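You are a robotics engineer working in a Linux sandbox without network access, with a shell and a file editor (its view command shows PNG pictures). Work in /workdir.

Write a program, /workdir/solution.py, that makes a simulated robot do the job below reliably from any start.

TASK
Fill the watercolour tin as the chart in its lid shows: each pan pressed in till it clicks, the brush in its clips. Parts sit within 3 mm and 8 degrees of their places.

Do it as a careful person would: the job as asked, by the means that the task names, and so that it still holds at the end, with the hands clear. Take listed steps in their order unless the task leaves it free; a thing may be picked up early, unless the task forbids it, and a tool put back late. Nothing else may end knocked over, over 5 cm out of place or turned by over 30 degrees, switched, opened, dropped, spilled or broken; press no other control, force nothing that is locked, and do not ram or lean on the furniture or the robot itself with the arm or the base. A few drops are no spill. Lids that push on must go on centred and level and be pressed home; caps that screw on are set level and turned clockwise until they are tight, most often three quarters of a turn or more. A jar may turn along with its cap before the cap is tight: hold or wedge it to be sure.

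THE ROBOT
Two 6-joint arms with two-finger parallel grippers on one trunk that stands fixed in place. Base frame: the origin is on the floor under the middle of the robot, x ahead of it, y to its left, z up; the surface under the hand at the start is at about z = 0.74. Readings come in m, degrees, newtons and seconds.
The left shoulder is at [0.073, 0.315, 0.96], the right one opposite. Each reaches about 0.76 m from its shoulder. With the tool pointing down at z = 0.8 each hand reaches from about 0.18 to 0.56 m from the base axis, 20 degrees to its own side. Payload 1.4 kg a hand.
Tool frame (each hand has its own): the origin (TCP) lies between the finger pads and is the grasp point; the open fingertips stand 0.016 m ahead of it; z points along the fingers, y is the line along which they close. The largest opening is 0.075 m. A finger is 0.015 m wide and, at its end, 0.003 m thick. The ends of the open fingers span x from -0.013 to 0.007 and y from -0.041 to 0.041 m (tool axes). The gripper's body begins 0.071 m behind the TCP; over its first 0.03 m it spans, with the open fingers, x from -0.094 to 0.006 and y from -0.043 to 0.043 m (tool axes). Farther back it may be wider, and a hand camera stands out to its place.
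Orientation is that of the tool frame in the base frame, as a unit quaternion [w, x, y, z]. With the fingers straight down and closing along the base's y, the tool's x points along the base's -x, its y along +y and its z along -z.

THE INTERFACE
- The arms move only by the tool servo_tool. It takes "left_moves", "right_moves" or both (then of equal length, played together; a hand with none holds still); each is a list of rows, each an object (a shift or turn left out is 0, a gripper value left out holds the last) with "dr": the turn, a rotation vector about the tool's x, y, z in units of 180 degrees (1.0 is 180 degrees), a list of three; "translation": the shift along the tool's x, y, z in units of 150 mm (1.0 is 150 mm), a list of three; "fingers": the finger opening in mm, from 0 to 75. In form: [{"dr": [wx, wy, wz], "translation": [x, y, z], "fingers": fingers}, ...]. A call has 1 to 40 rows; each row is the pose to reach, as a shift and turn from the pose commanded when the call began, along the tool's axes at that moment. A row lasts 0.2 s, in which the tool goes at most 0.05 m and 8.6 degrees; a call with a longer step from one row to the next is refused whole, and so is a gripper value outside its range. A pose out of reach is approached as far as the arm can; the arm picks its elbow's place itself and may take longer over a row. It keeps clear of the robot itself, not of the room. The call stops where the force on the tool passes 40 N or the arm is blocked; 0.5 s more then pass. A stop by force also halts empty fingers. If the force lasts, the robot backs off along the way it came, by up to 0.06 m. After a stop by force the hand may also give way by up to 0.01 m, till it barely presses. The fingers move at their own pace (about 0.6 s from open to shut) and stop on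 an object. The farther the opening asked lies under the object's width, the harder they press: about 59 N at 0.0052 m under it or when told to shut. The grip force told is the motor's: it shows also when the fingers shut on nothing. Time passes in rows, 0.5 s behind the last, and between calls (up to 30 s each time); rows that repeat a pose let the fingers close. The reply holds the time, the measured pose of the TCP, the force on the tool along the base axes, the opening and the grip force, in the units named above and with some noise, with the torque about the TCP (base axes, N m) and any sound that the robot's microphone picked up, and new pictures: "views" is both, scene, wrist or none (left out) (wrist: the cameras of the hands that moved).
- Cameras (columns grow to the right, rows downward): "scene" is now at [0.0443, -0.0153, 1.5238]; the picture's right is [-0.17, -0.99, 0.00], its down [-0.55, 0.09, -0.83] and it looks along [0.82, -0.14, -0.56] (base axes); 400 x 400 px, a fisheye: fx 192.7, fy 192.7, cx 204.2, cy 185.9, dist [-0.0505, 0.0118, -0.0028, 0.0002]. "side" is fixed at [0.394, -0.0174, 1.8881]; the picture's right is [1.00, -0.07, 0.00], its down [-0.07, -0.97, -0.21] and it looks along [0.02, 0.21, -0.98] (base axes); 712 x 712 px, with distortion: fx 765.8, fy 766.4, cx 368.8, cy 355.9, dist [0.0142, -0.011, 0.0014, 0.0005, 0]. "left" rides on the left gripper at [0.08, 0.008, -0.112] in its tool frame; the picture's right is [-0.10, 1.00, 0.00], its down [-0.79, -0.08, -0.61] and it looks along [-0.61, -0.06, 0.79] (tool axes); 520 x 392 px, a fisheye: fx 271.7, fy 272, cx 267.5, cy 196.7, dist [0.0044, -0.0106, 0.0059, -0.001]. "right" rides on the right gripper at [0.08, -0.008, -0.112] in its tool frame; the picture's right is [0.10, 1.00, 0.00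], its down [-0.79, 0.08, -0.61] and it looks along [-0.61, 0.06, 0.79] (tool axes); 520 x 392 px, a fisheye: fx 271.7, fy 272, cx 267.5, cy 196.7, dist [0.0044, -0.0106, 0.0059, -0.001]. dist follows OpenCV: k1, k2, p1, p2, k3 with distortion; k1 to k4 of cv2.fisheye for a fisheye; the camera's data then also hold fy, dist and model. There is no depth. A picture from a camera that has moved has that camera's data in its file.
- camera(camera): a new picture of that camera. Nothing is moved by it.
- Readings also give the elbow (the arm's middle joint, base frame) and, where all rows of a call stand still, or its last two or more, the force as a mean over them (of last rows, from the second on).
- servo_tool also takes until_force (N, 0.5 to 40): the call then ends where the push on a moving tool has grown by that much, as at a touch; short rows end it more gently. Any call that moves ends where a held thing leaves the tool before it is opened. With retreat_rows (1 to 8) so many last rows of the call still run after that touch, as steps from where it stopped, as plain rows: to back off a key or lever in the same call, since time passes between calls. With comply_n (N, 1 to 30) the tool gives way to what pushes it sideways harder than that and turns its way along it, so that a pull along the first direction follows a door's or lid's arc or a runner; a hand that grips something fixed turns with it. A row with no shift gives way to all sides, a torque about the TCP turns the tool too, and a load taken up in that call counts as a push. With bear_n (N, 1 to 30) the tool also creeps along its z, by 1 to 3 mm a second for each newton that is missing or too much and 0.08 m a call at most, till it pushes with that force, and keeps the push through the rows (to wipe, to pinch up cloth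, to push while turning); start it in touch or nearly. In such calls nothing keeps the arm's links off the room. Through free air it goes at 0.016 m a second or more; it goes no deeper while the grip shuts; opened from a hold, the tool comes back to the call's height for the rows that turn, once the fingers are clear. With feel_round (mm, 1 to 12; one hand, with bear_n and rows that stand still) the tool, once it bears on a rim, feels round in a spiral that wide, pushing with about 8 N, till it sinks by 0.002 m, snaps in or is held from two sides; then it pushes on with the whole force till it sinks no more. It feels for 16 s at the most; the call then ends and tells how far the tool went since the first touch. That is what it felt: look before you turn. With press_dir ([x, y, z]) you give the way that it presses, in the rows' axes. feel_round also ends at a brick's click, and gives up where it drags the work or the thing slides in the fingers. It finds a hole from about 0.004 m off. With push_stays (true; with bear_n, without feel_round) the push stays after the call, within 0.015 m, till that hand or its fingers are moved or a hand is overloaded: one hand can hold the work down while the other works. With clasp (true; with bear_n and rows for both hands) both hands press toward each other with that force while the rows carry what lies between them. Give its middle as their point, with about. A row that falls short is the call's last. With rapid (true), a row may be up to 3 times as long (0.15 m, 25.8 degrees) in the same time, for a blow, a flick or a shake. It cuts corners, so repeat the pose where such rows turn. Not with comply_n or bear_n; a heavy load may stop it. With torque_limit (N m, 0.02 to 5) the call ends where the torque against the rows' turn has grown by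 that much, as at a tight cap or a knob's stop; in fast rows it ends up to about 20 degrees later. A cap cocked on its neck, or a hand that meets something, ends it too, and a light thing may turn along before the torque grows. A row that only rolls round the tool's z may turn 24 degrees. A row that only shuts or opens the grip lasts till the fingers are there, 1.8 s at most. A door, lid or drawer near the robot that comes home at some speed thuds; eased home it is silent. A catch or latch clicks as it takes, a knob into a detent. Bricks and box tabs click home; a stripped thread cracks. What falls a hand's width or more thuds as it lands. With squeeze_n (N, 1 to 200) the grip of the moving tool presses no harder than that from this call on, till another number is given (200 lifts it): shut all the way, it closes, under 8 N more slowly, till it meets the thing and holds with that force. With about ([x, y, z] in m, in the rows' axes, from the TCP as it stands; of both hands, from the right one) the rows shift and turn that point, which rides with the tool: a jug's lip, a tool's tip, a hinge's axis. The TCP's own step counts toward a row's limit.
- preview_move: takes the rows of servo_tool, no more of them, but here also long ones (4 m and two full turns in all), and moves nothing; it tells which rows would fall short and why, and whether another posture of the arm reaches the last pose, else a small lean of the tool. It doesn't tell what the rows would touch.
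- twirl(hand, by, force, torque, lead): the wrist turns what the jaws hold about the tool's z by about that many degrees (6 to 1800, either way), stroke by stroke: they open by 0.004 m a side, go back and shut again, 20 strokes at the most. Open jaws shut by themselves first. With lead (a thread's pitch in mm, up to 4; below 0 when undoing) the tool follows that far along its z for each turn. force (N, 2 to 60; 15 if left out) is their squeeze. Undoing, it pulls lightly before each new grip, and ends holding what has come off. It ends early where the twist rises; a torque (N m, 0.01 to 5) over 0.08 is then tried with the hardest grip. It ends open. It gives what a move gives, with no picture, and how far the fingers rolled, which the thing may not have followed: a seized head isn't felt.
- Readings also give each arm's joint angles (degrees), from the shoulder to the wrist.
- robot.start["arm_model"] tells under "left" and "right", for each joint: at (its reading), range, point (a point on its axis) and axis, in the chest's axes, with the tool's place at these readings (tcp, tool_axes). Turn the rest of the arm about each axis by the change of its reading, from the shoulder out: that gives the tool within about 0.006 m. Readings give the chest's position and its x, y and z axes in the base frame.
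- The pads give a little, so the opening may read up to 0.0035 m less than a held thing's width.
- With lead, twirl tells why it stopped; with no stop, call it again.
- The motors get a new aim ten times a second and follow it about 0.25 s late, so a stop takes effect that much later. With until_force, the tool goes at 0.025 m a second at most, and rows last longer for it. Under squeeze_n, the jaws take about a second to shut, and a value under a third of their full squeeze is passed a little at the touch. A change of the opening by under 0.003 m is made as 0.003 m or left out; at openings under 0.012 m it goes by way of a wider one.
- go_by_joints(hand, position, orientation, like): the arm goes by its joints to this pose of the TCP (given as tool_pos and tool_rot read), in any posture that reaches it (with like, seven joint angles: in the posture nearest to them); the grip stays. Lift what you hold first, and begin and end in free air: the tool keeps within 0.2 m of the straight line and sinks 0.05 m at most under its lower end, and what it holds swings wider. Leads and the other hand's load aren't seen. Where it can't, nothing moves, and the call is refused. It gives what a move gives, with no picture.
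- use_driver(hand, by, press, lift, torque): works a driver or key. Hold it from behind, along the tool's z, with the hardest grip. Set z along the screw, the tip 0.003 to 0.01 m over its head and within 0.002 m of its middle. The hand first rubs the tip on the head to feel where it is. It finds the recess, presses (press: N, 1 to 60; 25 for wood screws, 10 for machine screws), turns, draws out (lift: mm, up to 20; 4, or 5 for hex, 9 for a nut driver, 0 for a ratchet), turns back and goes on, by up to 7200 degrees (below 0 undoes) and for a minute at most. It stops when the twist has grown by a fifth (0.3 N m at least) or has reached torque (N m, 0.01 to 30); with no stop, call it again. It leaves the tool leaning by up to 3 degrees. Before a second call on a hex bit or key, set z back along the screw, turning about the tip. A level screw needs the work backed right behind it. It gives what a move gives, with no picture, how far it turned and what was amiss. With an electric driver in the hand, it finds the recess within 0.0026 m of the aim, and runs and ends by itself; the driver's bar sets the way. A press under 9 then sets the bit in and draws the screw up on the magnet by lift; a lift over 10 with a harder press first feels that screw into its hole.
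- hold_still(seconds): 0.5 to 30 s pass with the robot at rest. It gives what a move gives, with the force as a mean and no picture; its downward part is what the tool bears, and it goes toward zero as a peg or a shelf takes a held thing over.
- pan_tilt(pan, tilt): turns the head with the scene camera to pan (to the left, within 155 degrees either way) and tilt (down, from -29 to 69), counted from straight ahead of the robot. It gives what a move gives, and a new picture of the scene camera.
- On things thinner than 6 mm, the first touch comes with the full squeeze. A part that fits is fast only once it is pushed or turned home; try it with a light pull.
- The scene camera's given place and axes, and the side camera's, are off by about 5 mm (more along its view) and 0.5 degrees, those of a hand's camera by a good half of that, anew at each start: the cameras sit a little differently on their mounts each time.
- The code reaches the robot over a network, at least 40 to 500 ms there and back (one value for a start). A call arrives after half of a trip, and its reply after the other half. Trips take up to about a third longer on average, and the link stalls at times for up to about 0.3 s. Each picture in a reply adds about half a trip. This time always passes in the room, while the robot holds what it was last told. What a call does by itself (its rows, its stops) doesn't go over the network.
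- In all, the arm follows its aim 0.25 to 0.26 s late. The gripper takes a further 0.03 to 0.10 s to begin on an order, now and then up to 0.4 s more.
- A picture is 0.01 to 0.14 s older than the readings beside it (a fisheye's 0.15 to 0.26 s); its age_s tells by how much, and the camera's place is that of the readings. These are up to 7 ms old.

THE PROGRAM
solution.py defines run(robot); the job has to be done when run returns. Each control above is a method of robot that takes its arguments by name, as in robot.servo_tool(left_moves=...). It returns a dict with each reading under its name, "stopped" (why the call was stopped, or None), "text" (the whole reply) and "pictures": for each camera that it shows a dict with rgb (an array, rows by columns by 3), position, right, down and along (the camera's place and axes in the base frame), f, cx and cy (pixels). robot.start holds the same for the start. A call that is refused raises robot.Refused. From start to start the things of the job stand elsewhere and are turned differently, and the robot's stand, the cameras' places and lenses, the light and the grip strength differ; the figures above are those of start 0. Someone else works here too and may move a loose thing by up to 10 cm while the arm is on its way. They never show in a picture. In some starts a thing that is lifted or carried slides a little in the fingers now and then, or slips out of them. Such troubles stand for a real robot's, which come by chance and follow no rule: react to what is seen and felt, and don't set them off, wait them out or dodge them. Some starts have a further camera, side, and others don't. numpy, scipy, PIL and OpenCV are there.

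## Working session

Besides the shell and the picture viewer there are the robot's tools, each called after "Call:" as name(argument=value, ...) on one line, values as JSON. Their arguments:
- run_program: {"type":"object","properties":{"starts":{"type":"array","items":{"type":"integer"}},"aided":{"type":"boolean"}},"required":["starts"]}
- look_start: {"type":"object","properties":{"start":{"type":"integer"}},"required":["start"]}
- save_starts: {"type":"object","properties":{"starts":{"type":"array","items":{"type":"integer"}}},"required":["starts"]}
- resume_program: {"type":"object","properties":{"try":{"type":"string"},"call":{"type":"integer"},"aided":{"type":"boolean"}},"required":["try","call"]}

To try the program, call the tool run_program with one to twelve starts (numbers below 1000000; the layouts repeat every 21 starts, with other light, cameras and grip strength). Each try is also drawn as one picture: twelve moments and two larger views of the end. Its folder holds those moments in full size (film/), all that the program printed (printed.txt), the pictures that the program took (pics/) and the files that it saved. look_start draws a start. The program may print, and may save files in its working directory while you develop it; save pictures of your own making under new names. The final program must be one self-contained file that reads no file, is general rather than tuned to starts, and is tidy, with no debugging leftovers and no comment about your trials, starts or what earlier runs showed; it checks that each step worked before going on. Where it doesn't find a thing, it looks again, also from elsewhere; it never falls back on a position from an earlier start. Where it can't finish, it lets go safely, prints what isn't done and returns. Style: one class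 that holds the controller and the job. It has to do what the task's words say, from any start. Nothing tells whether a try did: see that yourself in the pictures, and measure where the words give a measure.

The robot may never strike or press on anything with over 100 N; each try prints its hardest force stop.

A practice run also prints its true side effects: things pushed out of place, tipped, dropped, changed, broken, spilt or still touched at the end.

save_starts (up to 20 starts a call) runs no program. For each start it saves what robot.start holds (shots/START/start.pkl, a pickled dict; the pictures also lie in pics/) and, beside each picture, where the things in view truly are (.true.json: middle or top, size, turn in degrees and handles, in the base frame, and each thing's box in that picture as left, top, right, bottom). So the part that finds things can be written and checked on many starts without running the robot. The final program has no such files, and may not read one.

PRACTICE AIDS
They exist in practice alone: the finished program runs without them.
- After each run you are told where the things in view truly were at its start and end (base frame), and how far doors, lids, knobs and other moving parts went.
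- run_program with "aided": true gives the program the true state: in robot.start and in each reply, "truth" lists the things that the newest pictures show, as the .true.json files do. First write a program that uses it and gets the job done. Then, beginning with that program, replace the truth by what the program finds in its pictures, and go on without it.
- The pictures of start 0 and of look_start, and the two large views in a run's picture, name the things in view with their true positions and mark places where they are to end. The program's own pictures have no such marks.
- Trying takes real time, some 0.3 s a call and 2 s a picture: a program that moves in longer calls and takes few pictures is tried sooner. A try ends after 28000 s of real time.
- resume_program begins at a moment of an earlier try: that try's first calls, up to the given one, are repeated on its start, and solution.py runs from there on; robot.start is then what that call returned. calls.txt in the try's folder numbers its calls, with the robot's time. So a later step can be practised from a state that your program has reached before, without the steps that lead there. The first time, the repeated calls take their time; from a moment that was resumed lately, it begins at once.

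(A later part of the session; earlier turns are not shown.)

Call:
run_program(starts=[400,401,402,403,404,405,406,407,408,409,410,411])

```text
start 400: the program ran to its end; ended at 1432 s after 562 calls; force stops 0; side effects: none; picture: runs/051_start400/film.png
truly, at the start (base frame, m): watercolour tin middle [0.519, -0.097, 0.746], turned 23.0 degrees; travel brush middle [0.476, -0.27, 0.762], turned -90.0 degrees; gamboge pan middle [0.503, 0.223, 0.754], turned 170.0 degrees; cadmium pan middle [0.524, -0.328, 0.754], turned 145.0 degrees; crimson pan middle [0.485, 0.064, 0.751], turned -137.0 degrees; mauve pan middle [0.582, -0.302, 0.754], turned -59.0 degrees; cobalt pan middle [0.482, 0.13, 0.754], turned -88.0 degrees; viridian pan middle [0.575, 0.218, 0.754], turned 1.0 degrees; umber pan middle [0.533, -0.208, 0.754], turned -104.0 degrees; lampblack pan middle [0.456, 0.234, 0.75], turned -133.0 degrees; brush board middle [0.538, -0.27, 0.751], turned -90.0 degrees; rose pan middle [0.568, -0.251, 0.754], turned -90.0 degrees
truly, at the end (base frame, m): watercolour tin middle [0.52, -0.094, 0.746], turned 23.0 degrees; travel brush middle [0.532, -0.122, 0.752], turned 23.0 degrees; gamboge pan middle [0.446, -0.116, 0.751], turned -158.0 degrees; cadmium pan middle [0.467, -0.108, 0.751], turned -157.0 degrees; crimson pan middle [0.487, -0.099, 0.751], turned -158.0 degrees; mauve pan middle [0.507, -0.091, 0.751], turned 23.0 degrees; cobalt pan middle [0.527, -0.082, 0.751], turned 23.0 degrees; viridian pan middle [0.548, -0.074, 0.751], turned 23.0 degrees; umber pan middle [0.568, -0.065, 0.751], turned -158.0 degrees; lampblack pan middle [0.588, -0.057, 0.751], turned 22.0 degrees; brush board middle [0.538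, -0.27, 0.751], turned -90.0 degrees; rose pan middle [0.568, -0.251, 0.754], turned -90.0 degrees
truly, parts that move: watercolour tin lid turns from 0 (shut) to 112 (open) degrees: 112 at the start, 111.8 to 112 on the way, 112 at the end
A step failed: the pan does not go into its well
The tin is filled.

start 401: the program ran to its end; ended at 1386 s after 481 calls; force stops 0; side effects: none; picture: runs/051_start401/film.png
truly, at the start (base frame, m): watercolour tin middle [0.456, 0.006, 0.746], turned 164.0 degrees; travel brush middle [0.426, -0.17, 0.762], turned -90.0 degrees; gamboge pan middle [0.51, 0.221, 0.754], turned 79.0 degrees; cadmium pan middle [0.483, -0.102, 0.754], turned 81.0 degrees; crimson pan middle [0.387, 0.171, 0.75], turned 96.0 degrees; mauve pan middle [0.455, -0.249, 0.753], turned -9.0 degrees; cobalt pan middle [0.559, 0.314, 0.752], turned 24.0 degrees; viridian pan middle [0.42, 0.313, 0.754], turned 167.0 degrees; umber pan middle [0.518, -0.189, 0.754], turned -90.0 degrees; lampblack pan middle [0.468, 0.297, 0.754], turned -90.0 degrees; pan board middle [0.481, 0.241, 0.744], turned -95.0 degrees; turquoise pan middle [0.513, 0.188, 0.754], turned -95.0 degrees; brush board middle [0.488, -0.17, 0.751], turned -90.0 degrees; watercolour tin lid middle [0.437, -0.062, 0.795], turned to 112.0 degrees (shut 0.0, open 112.0); rose pan middle [0.518, -0.151, 0.754], turned -90.0 degrees; etching paper middle [0.77, 0.19, 0.85], its own corners [[0.695, 0.095, 0.85], [0.845, 0.095, 0.85], [0.845, 0.285, 0.85], [0.695, 0.285, 0.85]], 100% lying open
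truly, at the end (base frame, m): watercolour tin middle [0.454, 0.003, 0.746], turned 164.0 degrees; travel brush middle [0.461, 0.033, 0.752], turned 164.0 degrees; gamboge pan middle [0.526, -0.026, 0.751], turned 165.0 degrees; cadmium pan middle [0.505, -0.02, 0.751], turned 164.0 degrees; crimson pan middle [0.484, -0.014, 0.751], turned -16.0 degrees; mauve pan middle [0.463, -0.008, 0.751], turned -16.0 degrees; cobalt pan middle [0.442, -0.002, 0.751], turned 164.0 degrees; viridian pan middle [0.42, 0.004, 0.751], turned 164.0 degrees; umber pan middle [0.399, 0.01, 0.751], turned -17.0 degrees; lampblack pan middle [0.378, 0.016, 0.751], turned -16.0 degrees; pan board middle [0.481, 0.241, 0.744], turned -95.0 degrees; turquoise pan middle [0.513, 0.188, 0.754], turned -95.0 degrees; brush board middle [0.489, -0.17, 0.751], turned -90.0 degrees
truly, parts that move: watercolour tin lid turns from 0 (shut) to 112 (open) degrees: 112 at the start, 96.3 to 112 on the way, 97.9 at the end; paper table etching paper drawer slides from 0 (shut) to 381 (open) mm: 0 at the start, 0 to 0 on the way, 0 at the end
The tin is filled.

start 402: the program ran to its end; ended at 1562 s after 595 calls; force stops 0; side effects: none; picture: runs/051_start402/film.png
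truly, at the start (base frame, m): watercolour tin middle [0.513, 0.095, 0.746], turned 101.0 degrees; travel brush middle [0.426, -0.12, 0.762], turned -90.0 degrees; gamboge pan middle [0.468, 0.303, 0.754], turned 145.0 degrees; cadmium pan middle [0.533, -0.047, 0.754], turned 87.0 degrees; crimson pan middle [0.516, 0.333, 0.754], turned 127.0 degrees; mauve pan middle [0.474, -0.151, 0.754], turned 79.0 degrees; cobalt pan middle [0.419, 0.235, 0.754], turned -14.0 degrees; viridian pan middle [0.494, 0.386, 0.751], turned 162.0 degrees; umber pan middle [0.574, -0.123, 0.749], turned -177.0 degrees; lampblack pan middle [0.564, 0.361, 0.752], turned -39.0 degrees; pan board middle [0.486, 0.301, 0.744], turned -86.0 degrees; turquoise pan middle [0.526, 0.254, 0.754], turned -86.0 degrees; watercolour tin lid middle [0.444, 0.082, 0.795], turned to 112.0 degrees (shut 0.0, open 112.0); brush board middle [0.488, -0.12, 0.751], turned -90.0 degrees; rose pan middle [0.518, -0.101, 0.754], turned -90.0 degrees
truly, at the end (base frame, m): watercolour tin middle [0.514, 0.094, 0.746], turned 101.0 degrees; travel brush middle [0.543, 0.1, 0.752], turned 101.0 degrees; gamboge pan middle [0.521, 0.017, 0.751], turned 101.0 degrees; cadmium pan middle [0.516, 0.039, 0.751], turned -79.0 degrees; crimson pan middle [0.512, 0.06, 0.751], turned 101.0 degrees; mauve pan middle [0.508, 0.082, 0.751], turned 101.0 degrees; cobalt pan middle [0.504, 0.103, 0.751], turned -79.0 degrees; viridian pan middle [0.5, 0.125, 0.751], turned 101.0 degrees; umber pan middle [0.496, 0.147, 0.751], turned -79.0 degrees; lampblack pan middle [0.492, 0.168, 0.751], turned -80.0 degrees; pan board middle [0.486, 0.301, 0.744], turned -86.0 degrees; turquoise pan middle [0.526, 0.254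, 0.754], turned -86.0 degrees
truly, parts that move: watercolour tin lid turns from 0 (shut) to 112 (open) degrees: 112 at the start, 112 to 112 on the way, 112 at the end; paper table etching paper drawer slides from 0 (shut) to 381 (open) mm: 0 at the start, 0 to 0 on the way, 0 at the end
The tin is filled.

start 403: the program ran to its end; ended at 1279 s after 509 calls; force stops 0; side effects: none; picture: runs/051_start403/film.png
truly, at the start (base frame, m): watercolour tin middle [0.521, -0.017, 0.746], turned 82.0 degrees; travel brush middle [0.426, -0.22, 0.762], turned -90.0 degrees; gamboge pan middle [0.477, 0.189, 0.754], turned 119.0 degrees; cadmium pan middle [0.471, -0.207, 0.754], turned -22.0 degrees; crimson pan middle [0.525, 0.2, 0.754], turned -90.0 degrees; mauve pan middle [0.57, -0.231, 0.751], turned -146.0 degrees; cobalt pan middle [0.459, 0.122, 0.753], turned 178.0 degrees; viridian pan middle [0.561, 0.267, 0.754], turned 126.0 degrees; umber pan middle [0.497, -0.26, 0.754], turned -23.0 degrees; lampblack pan middle [0.427, 0.236, 0.754], turned -76.0 degrees; brush board middle [0.488, -0.22, 0.751], turned -90.0 degrees; rose pan middle [0.518, -0.201, 0.754], turned -90.0 degrees
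truly, at the end (base frame, m): watercolour tin middle [0.518, -0.016, 0.746], turned 83.0 degrees; travel brush middle [0.548, -0.02, 0.753], turned 82.0 degrees; gamboge pan middle [0.501, -0.091, 0.751], turned 84.0 degrees; cadmium pan middle [0.503, -0.069, 0.751], turned 83.0 degrees; crimson pan middle [0.506, -0.048, 0.751], turned 83.0 degrees; mauve pan middle [0.509, -0.026, 0.751], turned -97.0 degrees; cobalt pan middle [0.511, -0.004, 0.751], turned -97.0 degrees; viridian pan middle [0.514, 0.018, 0.751], turned 84.0 degrees; umber pan middle [0.517, 0.04, 0.751], turned 82.0 degrees; lampblack pan middle [0.519, 0.062, 0.751], turned 83.0 degrees; brush board middle [0.489, -0.22, 0.751], turned -90.0 degrees; pan board middle [0.488, 0.2, 0.744], turned -90.0 degrees; rose pan middle [0.519, -0.201, 0.754], turned -90.0 degrees
truly, parts that move: watercolour tin lid turns from 0 (shut) to 112 (open) degrees: 112 at the start, 111.9 to 112 on the way, 112 at the end
The tin is filled.

start 404: the program ran to its end; ended at 1386 s after 524 calls; force stops 0; side effects: none; picture: runs/051_start404/film.png
truly, at the start (base frame, m): watercolour tin middle [0.44, 0.035, 0.746], turned 176.0 degrees; travel brush middle [0.426, -0.17, 0.762], turned -90.0 degrees; gamboge pan middle [0.443, 0.281, 0.754], turned 19.0 degrees; cadmium pan middle [0.574, -0.105, 0.75], turned 157.0 degrees; crimson pan middle [0.495, 0.345, 0.749], turned -54.0 degrees; mauve pan middle [0.579, -0.23, 0.749], turned -5.0 degrees; cobalt pan middle [0.424, 0.197, 0.754], turned 78.0 degrees; viridian pan middle [0.569, 0.301, 0.753], turned 85.0 degrees; umber pan middle [0.473, -0.227, 0.754], turned -42.0 degrees; lampblack pan middle [0.406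, 0.33, 0.751], turned 127.0 degrees; pan board middle [0.489, 0.257, 0.744], turned -91.0 degrees; turquoise pan middle [0.526, 0.206, 0.754], turned -91.0 degrees; watercolour tin lid middle [0.435, -0.036, 0.795], turned to 112.0 degrees (shut 0.0, open 112.0); brush board middle [0.488, -0.17, 0.751], turned -90.0 degrees; rose pan middle [0.518, -0.151, 0.754], turned -90.0 degrees
truly, at the end (base frame, m): watercolour tin middle [0.439, 0.033, 0.746], turned 176.0 degrees; travel brush middle [0.441, 0.064, 0.752], turned 176.0 degrees; gamboge pan middle [0.516, 0.02, 0.751], turned -3.0 degrees; cadmium pan middle [0.494, 0.022, 0.751], turned -4.0 degrees; crimson pan middle [0.472, 0.023, 0.751], turned 176.0 degrees; mauve pan middle [0.45, 0.025, 0.751], turned -4.0 degrees; cobalt pan middle [0.428, 0.026, 0.751], turned 176.0 degrees; viridian pan middle [0.406, 0.028, 0.751], turned -3.0 degrees; umber pan middle [0.384, 0.029, 0.751], turned -4.0 degrees; lampblack pan middle [0.362, 0.031, 0.751], turned 176.0 degrees; pan board middle [0.489, 0.257, 0.744], turned -91.0 degrees; turquoise pan middle [0.526, 0.206, 0.754], turned -91.0 degrees; brush board middle [0.487, -0.17, 0.751], turned -90.0 degrees
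truly, parts that move: watercolour tin lid turns from 0 (shut) to 112 (open) degrees: 112 at the start, 111.8 to 112 on the way, 112 at the end; paper table etching paper drawer slides from 0 (shut) to 381 (open) mm: 0 at the start, 0 to 0 on the way, 0 at the end
A step failed: the thing is not where it was, or has another colour
The tin is filled.

start 405: the program ran to its end; ended at 1217 s after 431 calls; force stops 0; side effects: none; picture: runs/051_start405/film.png
truly, at the start (base frame, m): watercolour tin middle [0.426, 0.117, 0.746], turned -12.0 degrees; travel brush middle [0.426, -0.12, 0.762], turned -90.0 degrees; gamboge pan middle [0.406, 0.371, 0.746], turned -64.0 degrees; cadmium pan middle [0.533, -0.205, 0.751], turned 40.0 degrees; crimson pan middle [0.566, 0.298, 0.75], turned -165.0 degrees; mauve pan middle [0.475, -0.161, 0.754], turned 6.0 degrees; cobalt pan middle [0.441, 0.263, 0.754], turned -107.0 degrees; viridian pan middle [0.467, 0.22, 0.754], turned 78.0 degrees; umber pan middle [0.466, -0.063, 0.754], turned 73.0 degrees; lampblack pan middle [0.431, 0.334, 0.754], turned -75.0 degrees; watercolour tin lid middle [0.441, 0.186, 0.795], turned to 112.0 degrees (shut 0.0, open 112.0); pan board middle [0.48, 0.296, 0.744], turned -75.0 degrees; turquoise pan middle [0.529, 0.257, 0.754], turned -75.0 degrees; brush board middle [0.488, -0.12, 0.751], turned -90.0 degrees; rose pan middle [0.518, -0.101, 0.754], turned -90.0 degrees
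truly, at the end (base frame, m): watercolour tin middle [0.426, 0.118, 0.746], turned -11.0 degrees; travel brush middle [0.42, 0.089, 0.752], turned -11.0 degrees; gamboge pan middle [0.352, 0.141, 0.751], turned -12.0 degrees; cadmium pan middle [0.374, 0.137, 0.751], turned 168.0 degrees; crimson pan middle [0.395, 0.133, 0.751], turned 168.0 degrees; mauve pan middle [0.417, 0.128, 0.751], turned -12.0 degrees; cobalt pan middle [0.439, 0.124, 0.751], turned 168.0 degrees; viridian pan middle [0.46, 0.119, 0.751], turned -12.0 degrees; umber pan middle [0.482, 0.115, 0.751], turned 168.0 degrees; lampblack pan middle [0.503, 0.111, 0.751], turned 168.0 degrees; pan board middle [0.48, 0.296, 0.744], turned -75.0 degrees; watercolour tin lid middle [0.44, 0.187, 0.795], turned to 111.8 degrees (shut 0.0, open 112.0); turquoise pan middle [0.529, 0.257, 0.754], turned -75.0 degrees
truly, parts that move: watercolour tin lid turns from 0 (shut) to 112 (open) degrees: 112 at the start, 111.3 to 112 on the way, 111.8 at the end
A step failed: the thing is not where it was
The tin is filled.

start 406: the program ran to its end; ended at 1639 s after 641 calls; force stops 0; side effects: none; picture: runs/051_start406/film.png
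truly, at the start (base frame, m): watercolour tin middle [0.52, 0.076, 0.746], turned 11.0 degrees; travel brush middle [0.476, -0.17, 0.762], turned -90.0 degrees; gamboge pan middle [0.448, 0.31, 0.746], turned -173.0 degrees; cadmium pan middle [0.522, -0.23, 0.754], turned 43.0 degrees; crimson pan middle [0.52, 0.335, 0.746], turned 89.0 degrees; mauve pan middle [0.622, -0.222, 0.751], turned -122.0 degrees; cobalt pan middle [0.558, 0.256, 0.754], turned -159.0 degrees; viridian pan middle [0.611, 0.255, 0.754], turned 132.0 degrees; umber pan middle [0.544, -0.096, 0.754], turned 47.0 degrees; lampblack pan middle [0.522, 0.202, 0.754], turned -108.0 degrees; watercolour tin lid middle [0.507, 0.146, 0.795], turned to 112.0 degrees (shut 0.0, open 112.0); pan board middle [0.538, 0.25, 0.744], turned -90.0 degrees; brush board middle [0.538, -0.17, 0.751], turned -90.0 degrees; turquoise pan middle [0.575, 0.2, 0.754], turned -90.0 degrees; rose pan middle [0.568, -0.151, 0.754], turned -90.0 degrees
truly, at the end (base frame, m): watercolour tin middle [0.518, 0.08, 0.746], turned 11.0 degrees; travel brush middle [0.524, 0.05, 0.753], turned 11.0 degrees; gamboge pan middle [0.441, 0.073, 0.751], turned -169.0 degrees; cadmium pan middle [0.463, 0.078, 0.751], turned 12.0 degrees; crimson pan middle [0.485, 0.082, 0.751], turned 11.0 degrees; mauve pan middle [0.506, 0.086, 0.751], turned 11.0 degrees; cobalt pan middle [0.528, 0.09, 0.751], turned -169.0 degrees; viridian pan middle [0.549, 0.094, 0.751], turned -169.0 degrees; umber pan middle [0.571, 0.098, 0.751], turned 11.0 degrees; lampblack pan middle [0.593, 0.102, 0.751], turned -169.0 degrees; pan board middle [0.538, 0.25, 0.744], turned -90.0 degrees; watercolour tin lid middle [0.505, 0.149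, 0.795], turned to 112.0 degrees (shut 0.0, open 112.0)
truly, parts that move: watercolour tin lid turns from 0 (shut) to 112 (open) degrees: 112 at the start, 111.7 to 112 on the way, 112 at the end
A step failed: the pan does not go into its well
A step failed: the thing is not where it was
The tin is filled.

start 407: the program ran to its end; ended at 868 s after 363 calls; force stops 0; side effects: none; picture: runs/051_start407/film.png
truly, at the start (base frame, m): watercolour tin middle [0.425, -0.067, 0.746], turned 71.0 degrees; travel brush middle [0.426, -0.28, 0.762], turned -86.0 degrees; gamboge pan middle [0.47, 0.143, 0.754], turned 5.0 degrees; cadmium pan middle [0.473, -0.277, 0.754], turned -92.0 degrees; crimson pan middle [0.545, 0.145, 0.754], turned -154.0 degrees; mauve pan middle [0.569, -0.221, 0.746], turned -176.0 degrees; cobalt pan middle [0.42, 0.081, 0.754], turned 37.0 degrees; viridian pan middle [0.543, 0.202, 0.754], turned -136.0 degrees; umber pan middle [0.518, -0.326, 0.754], turned 4.0 degrees; lampblack pan middle [0.451, 0.2, 0.754], turned -90.0 degrees; watercolour tin lid middle [0.358, -0.044, 0.795], turned to 112.0 degrees (shut 0.0, open 112.0); brush board middle [0.488, -0.276, 0.751], turned -86.0 degrees; rose pan middle [0.516, -0.254, 0.754], turned -86.0 degrees; turquoise pan middle [0.525, 0.1, 0.754], turned -90.0 degrees; pan board middle [0.488, 0.15, 0.744], turned -90.0 degrees
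truly, at the end (base frame, m): watercolour tin middle [0.424, -0.067, 0.746], turned 71.0 degrees; travel brush middle [0.452, -0.077, 0.752], turned 71.0 degrees; gamboge pan middle [0.391, -0.137, 0.751], turned -108.0 degrees; cadmium pan middle [0.398, -0.116, 0.751], turned 71.0 degrees; crimson pan middle [0.405, -0.095, 0.751], turned 72.0 degrees; mauve pan middle [0.412, -0.075, 0.751], turned -109.0 degrees; cobalt pan middle [0.419, -0.054, 0.751], turned 72.0 degrees; viridian pan middle [0.427, -0.033, 0.751], turned 71.0 degrees; umber pan middle [0.434, -0.012, 0.751], turned 71.0 degrees; lampblack pan middle [0.441, 0.009, 0.751], turned -108.0 degrees; brush board middle [0.485, -0.276, 0.751], turned -85.0 degrees; rose pan middle [0.513, -0.255, 0.754], turned -85.0 degrees
truly, parts that move: watercolour tin lid turns from 0 (shut) to 112 (open) degrees: 112 at the start, 111.7 to 112 on the way, 111.8 at the end
The tin is filled.

start 408: the program ran to its end; ended at 1154 s after 465 calls; force stops 0; side effects: none; picture: runs/051_start408/film.png
truly, at the start (base frame, m): watercolour tin middle [0.432, -0.07, 0.746], turned 96.0 degrees; travel brush middle [0.426, -0.27, 0.762], turned -90.0 degrees; gamboge pan middle [0.568, 0.153, 0.754], turned 151.0 degrees; cadmium pan middle [0.465, -0.254, 0.754], turned 84.0 degrees; crimson pan middle [0.527, 0.223, 0.746], turned -100.0 degrees; mauve pan middle [0.552, -0.332, 0.754], turned 33.0 degrees; cobalt pan middle [0.42, 0.073, 0.752], turned -15.0 degrees; viridian pan middle [0.536, 0.186, 0.754], turned -99.0 degrees; umber pan middle [0.493, -0.311, 0.754], turned -21.0 degrees; lampblack pan middle [0.469, 0.16, 0.754], turned -170.0 degrees; brush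 board middle [0.488, -0.27, 0.751], turned -90.0 degrees; rose pan middle [0.518, -0.251, 0.754], turned -90.0 degrees; watercolour tin lid middle [0.362, -0.078, 0.795], turned to 112.0 degrees (shut 0.0, open 112.0)
truly, at the end (base frame, m): watercolour tin middle [0.43, -0.069, 0.746], turned 96.0 degrees; travel brush middle [0.46, -0.065, 0.752], turned 96.0 degrees; gamboge pan middle [0.43, -0.147, 0.751], turned 96.0 degrees; cadmium pan middle [0.428, -0.125, 0.751], turned 96.0 degrees; crimson pan middle [0.425, -0.103, 0.751], turned 96.0 degrees; mauve pan middle [0.423, -0.081, 0.751], turned 96.0 degrees; cobalt pan middle [0.421, -0.059, 0.751], turned -84.0 degrees; viridian pan middle [0.418, -0.037, 0.751], turned -84.0 degrees; umber pan middle [0.416, -0.015, 0.751], turned 96.0 degrees; lampblack pan middle [0.414, 0.006, 0.751], turned 96.0 degrees; brush board middle [0.489, -0.27, 0.751], turned -90.0 degrees; rose pan middle [0.519, -0.251, 0.754], turned -90.0 degrees; watercolour tin lid middle [0.36, -0.077, 0.795], turned to 112.0 degrees (shut 0.0, open 112.0)
truly, parts that move: watercolour tin lid turns from 0 (shut) to 112 (open) degrees: 112 at the start, 112 to 112 on the way, 112 at the end
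The tin is filled.

start 409: the program ran to its end; ended at 1243 s after 510 calls; force stops 0; side effects: none; picture: runs/051_start409/film.png
truly, at the start (base frame, m): watercolour tin middle [0.383, -0.083, 0.746], turned 22.0 degrees; travel brush middle [0.376, -0.32, 0.762], turned -90.0 degrees; gamboge pan middle [0.383, 0.096, 0.754], turned 73.0 degrees; cadmium pan middle [0.419, -0.249, 0.754], turned -87.0 degrees; crimson pan middle [0.504, 0.102, 0.754], turned -45.0 degrees; mauve pan middle [0.505, -0.376, 0.754], turned 97.0 degrees; cobalt pan middle [0.401, 0.05, 0.754], turned -90.0 degrees; viridian pan middle [0.448, 0.185, 0.75], turned 110.0 degrees; umber pan middle [0.5, -0.248, 0.754], turned 53.0 degrees; lampblack pan middle [0.436, 0.13, 0.754], turned 8.0 degrees; watercolour tin lid middle [0.356, -0.018, 0.795], turned to 112.0 degrees (shut 0.0, open 112.0); pan board middle [0.438, 0.1, 0.744], turned -90.0 degrees; turquoise pan middle [0.475, 0.05, 0.754], turned -90.0 degrees; rose pan middle [0.468, -0.301, 0.754], turned -90.0 degrees; brush board middle [0.438, -0.32, 0.751], turned -90.0 degrees; etching paper middle [0.72, 0.04, 0.85], its own corners [[0.645, -0.055, 0.85], [0.795, -0.055, 0.85], [0.795, 0.135, 0.85], [0.645, 0.135, 0.85]], 100% lying open
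truly, at the end (base frame, m): watercolour tin middle [0.381, -0.082, 0.746], turned 22.0 degrees; travel brush middle [0.391, -0.11, 0.752], turned 22.0 degrees; gamboge pan middle [0.307, -0.104, 0.751], turned 23.0 degrees; cadmium pan middle [0.327, -0.095, 0.751], turned -158.0 degrees; crimson pan middle [0.348, -0.087, 0.751], turned 23.0 degrees; mauve pan middle [0.368, -0.079, 0.751], turned -158.0 degrees; cobalt pan middle [0.388, -0.07, 0.751], turned -158.0 degrees; viridian pan middle [0.409, -0.062, 0.751], turned 22.0 degrees; umber pan middle [0.429, -0.053, 0.751], turned 22.0 degrees; lampblack pan middle [0.449, -0.045, 0.751], turned -158.0 degrees; brush board middle [0.438, -0.32, 0.751], turned -90.0 degrees; rose pan middle [0.468, -0.301, 0.754], turned -90.0 degrees
truly, parts that move: watercolour tin lid turns from 0 (shut) to 112 (open) degrees: 112 at the start, 112 to 112 on the way, 112 at the end
A step failed: the pan does not go into its well
The tin is filled.

start 410: the program ran to its end; ended at 2068 s after 748 calls; force stops 0; side effects: none; picture: runs/051_start410/film.png
truly, at the start (base frame, m): watercolour tin middle [0.477, 0.053, 0.746], turned -13.0 degrees; travel brush middle [0.426, -0.17, 0.762], turned -90.0 degrees; gamboge pan middle [0.553, 0.334, 0.751], turned 8.0 degrees; cadmium pan middle [0.474, -0.253, 0.751], turned -55.0 degrees; crimson pan middle [0.549, 0.263, 0.754], turned -81.0 degrees; mauve pan middle [0.508, -0.106, 0.754], turned -104.0 degrees; cobalt pan middle [0.475, 0.218, 0.754], turned 69.0 degrees; viridian pan middle [0.509, 0.334, 0.751], turned -66.0 degrees; umber pan middle [0.566, -0.231, 0.753], turned -70.0 degrees; lampblack pan middle [0.462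, 0.313, 0.754], turned -70.0 degrees; watercolour tin lid middle [0.493, 0.121, 0.795], turned to 112.0 degrees (shut 0.0, open 112.0); pan board middle [0.488, 0.25, 0.744], turned -90.0 degrees; turquoise pan middle [0.525, 0.2, 0.754], turned -90.0 degrees; brush board middle [0.488, -0.17, 0.751], turned -90.0 degrees; rose pan middle [0.518, -0.151, 0.754], turned -90.0 degrees
truly, at the end (base frame, m): watercolour tin middle [0.479, 0.054, 0.746], turned -13.0 degrees; travel brush middle [0.472, 0.024, 0.752], turned -12.0 degrees; gamboge pan middle [0.405, 0.078, 0.751], turned 168.0 degrees; cadmium pan middle [0.427, 0.073, 0.751], turned 168.0 degrees; crimson pan middle [0.448, 0.069, 0.751], turned 168.0 degrees; mauve pan middle [0.47, 0.064, 0.751], turned 168.0 degrees; cobalt pan middle [0.491, 0.059, 0.751], turned 168.0 degrees; viridian pan middle [0.513, 0.054, 0.751], turned 167.0 degrees; umber pan middle [0.534, 0.05, 0.751], turned -12.0 degrees; lampblack pan middle [0.555, 0.045, 0.751], turned -13.0 degrees; pan board middle [0.488, 0.25, 0.744], turned -90.0 degrees; turquoise pan middle [0.525, 0.2, 0.754], turned -90.0 degrees
truly, parts that move: watercolour tin lid turns from 0 (shut) to 112 (open) degrees: 112 at the start, 112 to 112 on the way, 112 at the end; paper table etching paper drawer slides from 0 (shut) to 381 (open) mm: 0 at the start, 0 to 0 on the way, 0 at the end
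A step failed: the pan does not go into its well
A step failed: the thing is not where it was
A step failed: the thing is not where it was
A step failed: the thing is not where it was
The tin is filled.

start 411: the program ran to its end; ended at 1297 s after 523 calls; force stops 0; side effects: none; picture: runs/051_start411/film.png
truly, at the start (base frame, m): watercolour tin middle [0.41, -0.072, 0.746], turned -28.0 degrees; travel brush middle [0.378, -0.288, 0.762], turned -81.0 degrees; gamboge pan middle [0.389, 0.144, 0.754], turned 18.0 degrees; cadmium pan middle [0.459, -0.216, 0.754], turned -80.0 degrees; crimson pan middle [0.448, 0.225, 0.754], turned -57.0 degrees; mauve pan middle [0.49, -0.316, 0.754], turned -131.0 degrees; cobalt pan middle [0.386, 0.079, 0.754], turned -78.0 degrees; viridian pan middle [0.521, 0.23, 0.746], turned 26.0 degrees; umber pan middle [0.416, -0.253, 0.754], turned 9.0 degrees; lampblack pan middle [0.357, 0.235, 0.75], turned -70.0 degrees; watercolour tin lid middle [0.443, -0.01, 0.795], turned to 112.0 degrees (shut 0.0, open 112.0); rose pan middle [0.466, -0.254, 0.754], turned -80.0 degrees; brush board middle [0.439, -0.278, 0.751], turned -80.0 degrees; turquoise pan middle [0.474, 0.105, 0.754], turned -89.0 degrees; pan board middle [0.436, 0.155, 0.744], turned -89.0 degrees
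truly, at the end (base frame, m): watercolour tin middle [0.408, -0.071, 0.746], turned -28.0 degrees; travel brush middle [0.392, -0.097, 0.752], turned -28.0 degrees; gamboge pan middle [0.344, -0.028, 0.751], turned -28.0 degrees; cadmium pan middle [0.363, -0.038, 0.751], turned 152.0 degrees; crimson pan middle [0.383, -0.048, 0.751], turned -28.0 degrees; mauve pan middle [0.402, -0.059, 0.751], turned 152.0 degrees; cobalt pan middle [0.422, -0.069, 0.751], turned 152.0 degrees; viridian pan middle [0.441, -0.079, 0.751], turned 152.0 degrees; umber pan middle [0.46, -0.09, 0.751], turned -28.0 degrees; lampblack pan middle [0.48, -0.1, 0.751], turned -28.0 degrees; brush board middle [0.44, -0.277, 0.751], turned -80.0 degrees; rose pan middle [0.466, -0.254, 0.754], turned -80.0 degrees; pan board middle [0.436, 0.153, 0.744], turned -89.0 degrees
truly, parts that move: watercolour tin lid turns from 0 (shut) to 112 (open) degrees: 112 at the start, 112 to 112 on the way, 112 at the end
A step failed: the pan does not go into its well
The tin is filled.
```

```bash
cd /workdir; ls runs | tail -14; cmp solution.py dev/v9/solution_050.py && echo same; cat dev/end.py; cd dev; python end.py 051
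```

```text
050_start312
050_start316
051_start400
051_start401
051_start402
051_start403
051_start404
051_start405
051_start406
051_start407
051_start408
051_start409
051_start410
051_start411
same
# end.py RUNPREFIX : judge aided runs from their logs
import sys,glob,rec,numpy as np,re
from p4 import *
PN='gamboge cadmium crimson mauve cobalt viridian umber lampblack'.split(); PN=[n+' pan' for n in PN]+['travel brush']
for run in sorted(glob.glob('/workdir/runs/'+sys.argv[1]+'*'),key=lambda r:int(r.split('start')[1])):
    L=rec.load(run); T={}
    for e in L: T.update({t['name']:t for t in e[2].get('truth',[])}) if 'refused' not in e[2] else 0
    w=T['watercolour tin']; TT=shift([*w['centre'][:2],TABLE])@spin(2,w['yaw']*DEG)
    off=np.array([apply(inverse(TT@GOALS[k]),[T[n]['centre']])[0] for k,n in enumerate(PN)])*1e3
    txt=open(run+'/dbg.txt').read()
    print(run.split('/')[-1],'max xy %.1f z %s brush %s'%(norm(off[:8,:2]).max(),np.round(off[:8,2]).astype(int).max(),np.round(off[8],1)),txt.strip().split('\n')[-1],'|',[m[:40] for m in re.findall('failed: (.*)',txt) if 'not where' not in m])Traceback (most recent call last):
  File "/workdir/dev/end.py", line 6, in <module>
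    L=rec.load(run); T={}
  File "/workdir/dev/rec.py", line 21, in load
    L=[]; f=open(run+'/log.pkl','rb')
            ~~~~^^^^^^^^^^^^^^^^^^^^^
FileNotFoundError: [Errno 2] No such file or directory: '/workdir/runs/051_start400/log.pkl'
```

View /workdir/runs/051_start401/film.png

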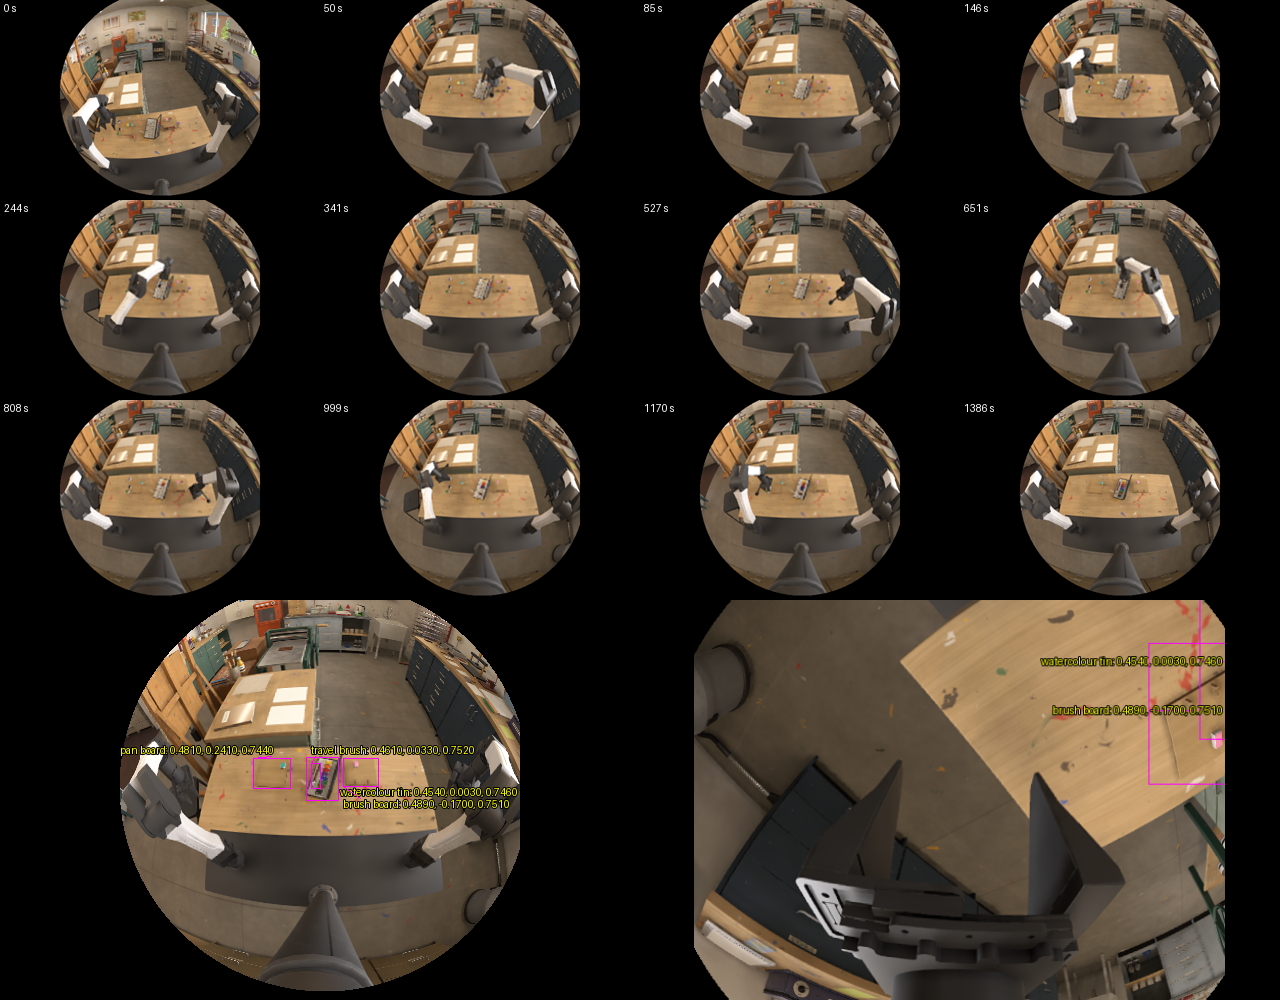

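```bash
cd /workdir; ls runs/051_start401; ls runs/051_start401/film; head -20 runs/051_start401/calls.txt; cat runs/051_start401/printed.txt; for r in runs/051_*; do echo $r $(grep -c -i click $r/calls.txt); done
```

```text
calls.txt
film
film.png
pics
printed.txt
solution.py
00_0s.png
01_50s.png
02_85s.png
03_146s.png
04_244s.png
05_341s.png
06_527s.png
07_651s.png
08_808s.png
09_999s.png
10_1170s.png
11_1386s.png
1 0.9 s go_by_joints
2 4.4 s servo_tool
3 5.4 s servo_tool
4 7.7 s servo_tool
5 8.7 s servo_tool
6 12.4 s servo_tool
7 13.4 s go_by_joints
8 16.9 s servo_tool
9 17.9 s servo_tool
10 20.2 s servo_tool
11 21.2 s servo_tool
12 25.0 s servo_tool
13 26.6 s pan_tilt
14 28.1 s go_by_joints
15 34.0 s servo_tool
16 35.0 s servo_tool
17 41.8 s servo_tool
18 42.8 s servo_tool
19 49.6 s servo_tool
20 50.6 s servo_tool
The tin is filled.
runs/051_start400 0
runs/051_start401 0
runs/051_start402 0
runs/051_start403 0
runs/051_start404 0
runs/051_start405 0
runs/051_start406 0
runs/051_start407 0
runs/051_start408 0
runs/051_start409 0
runs/051_start410 0
runs/051_start411 0
```

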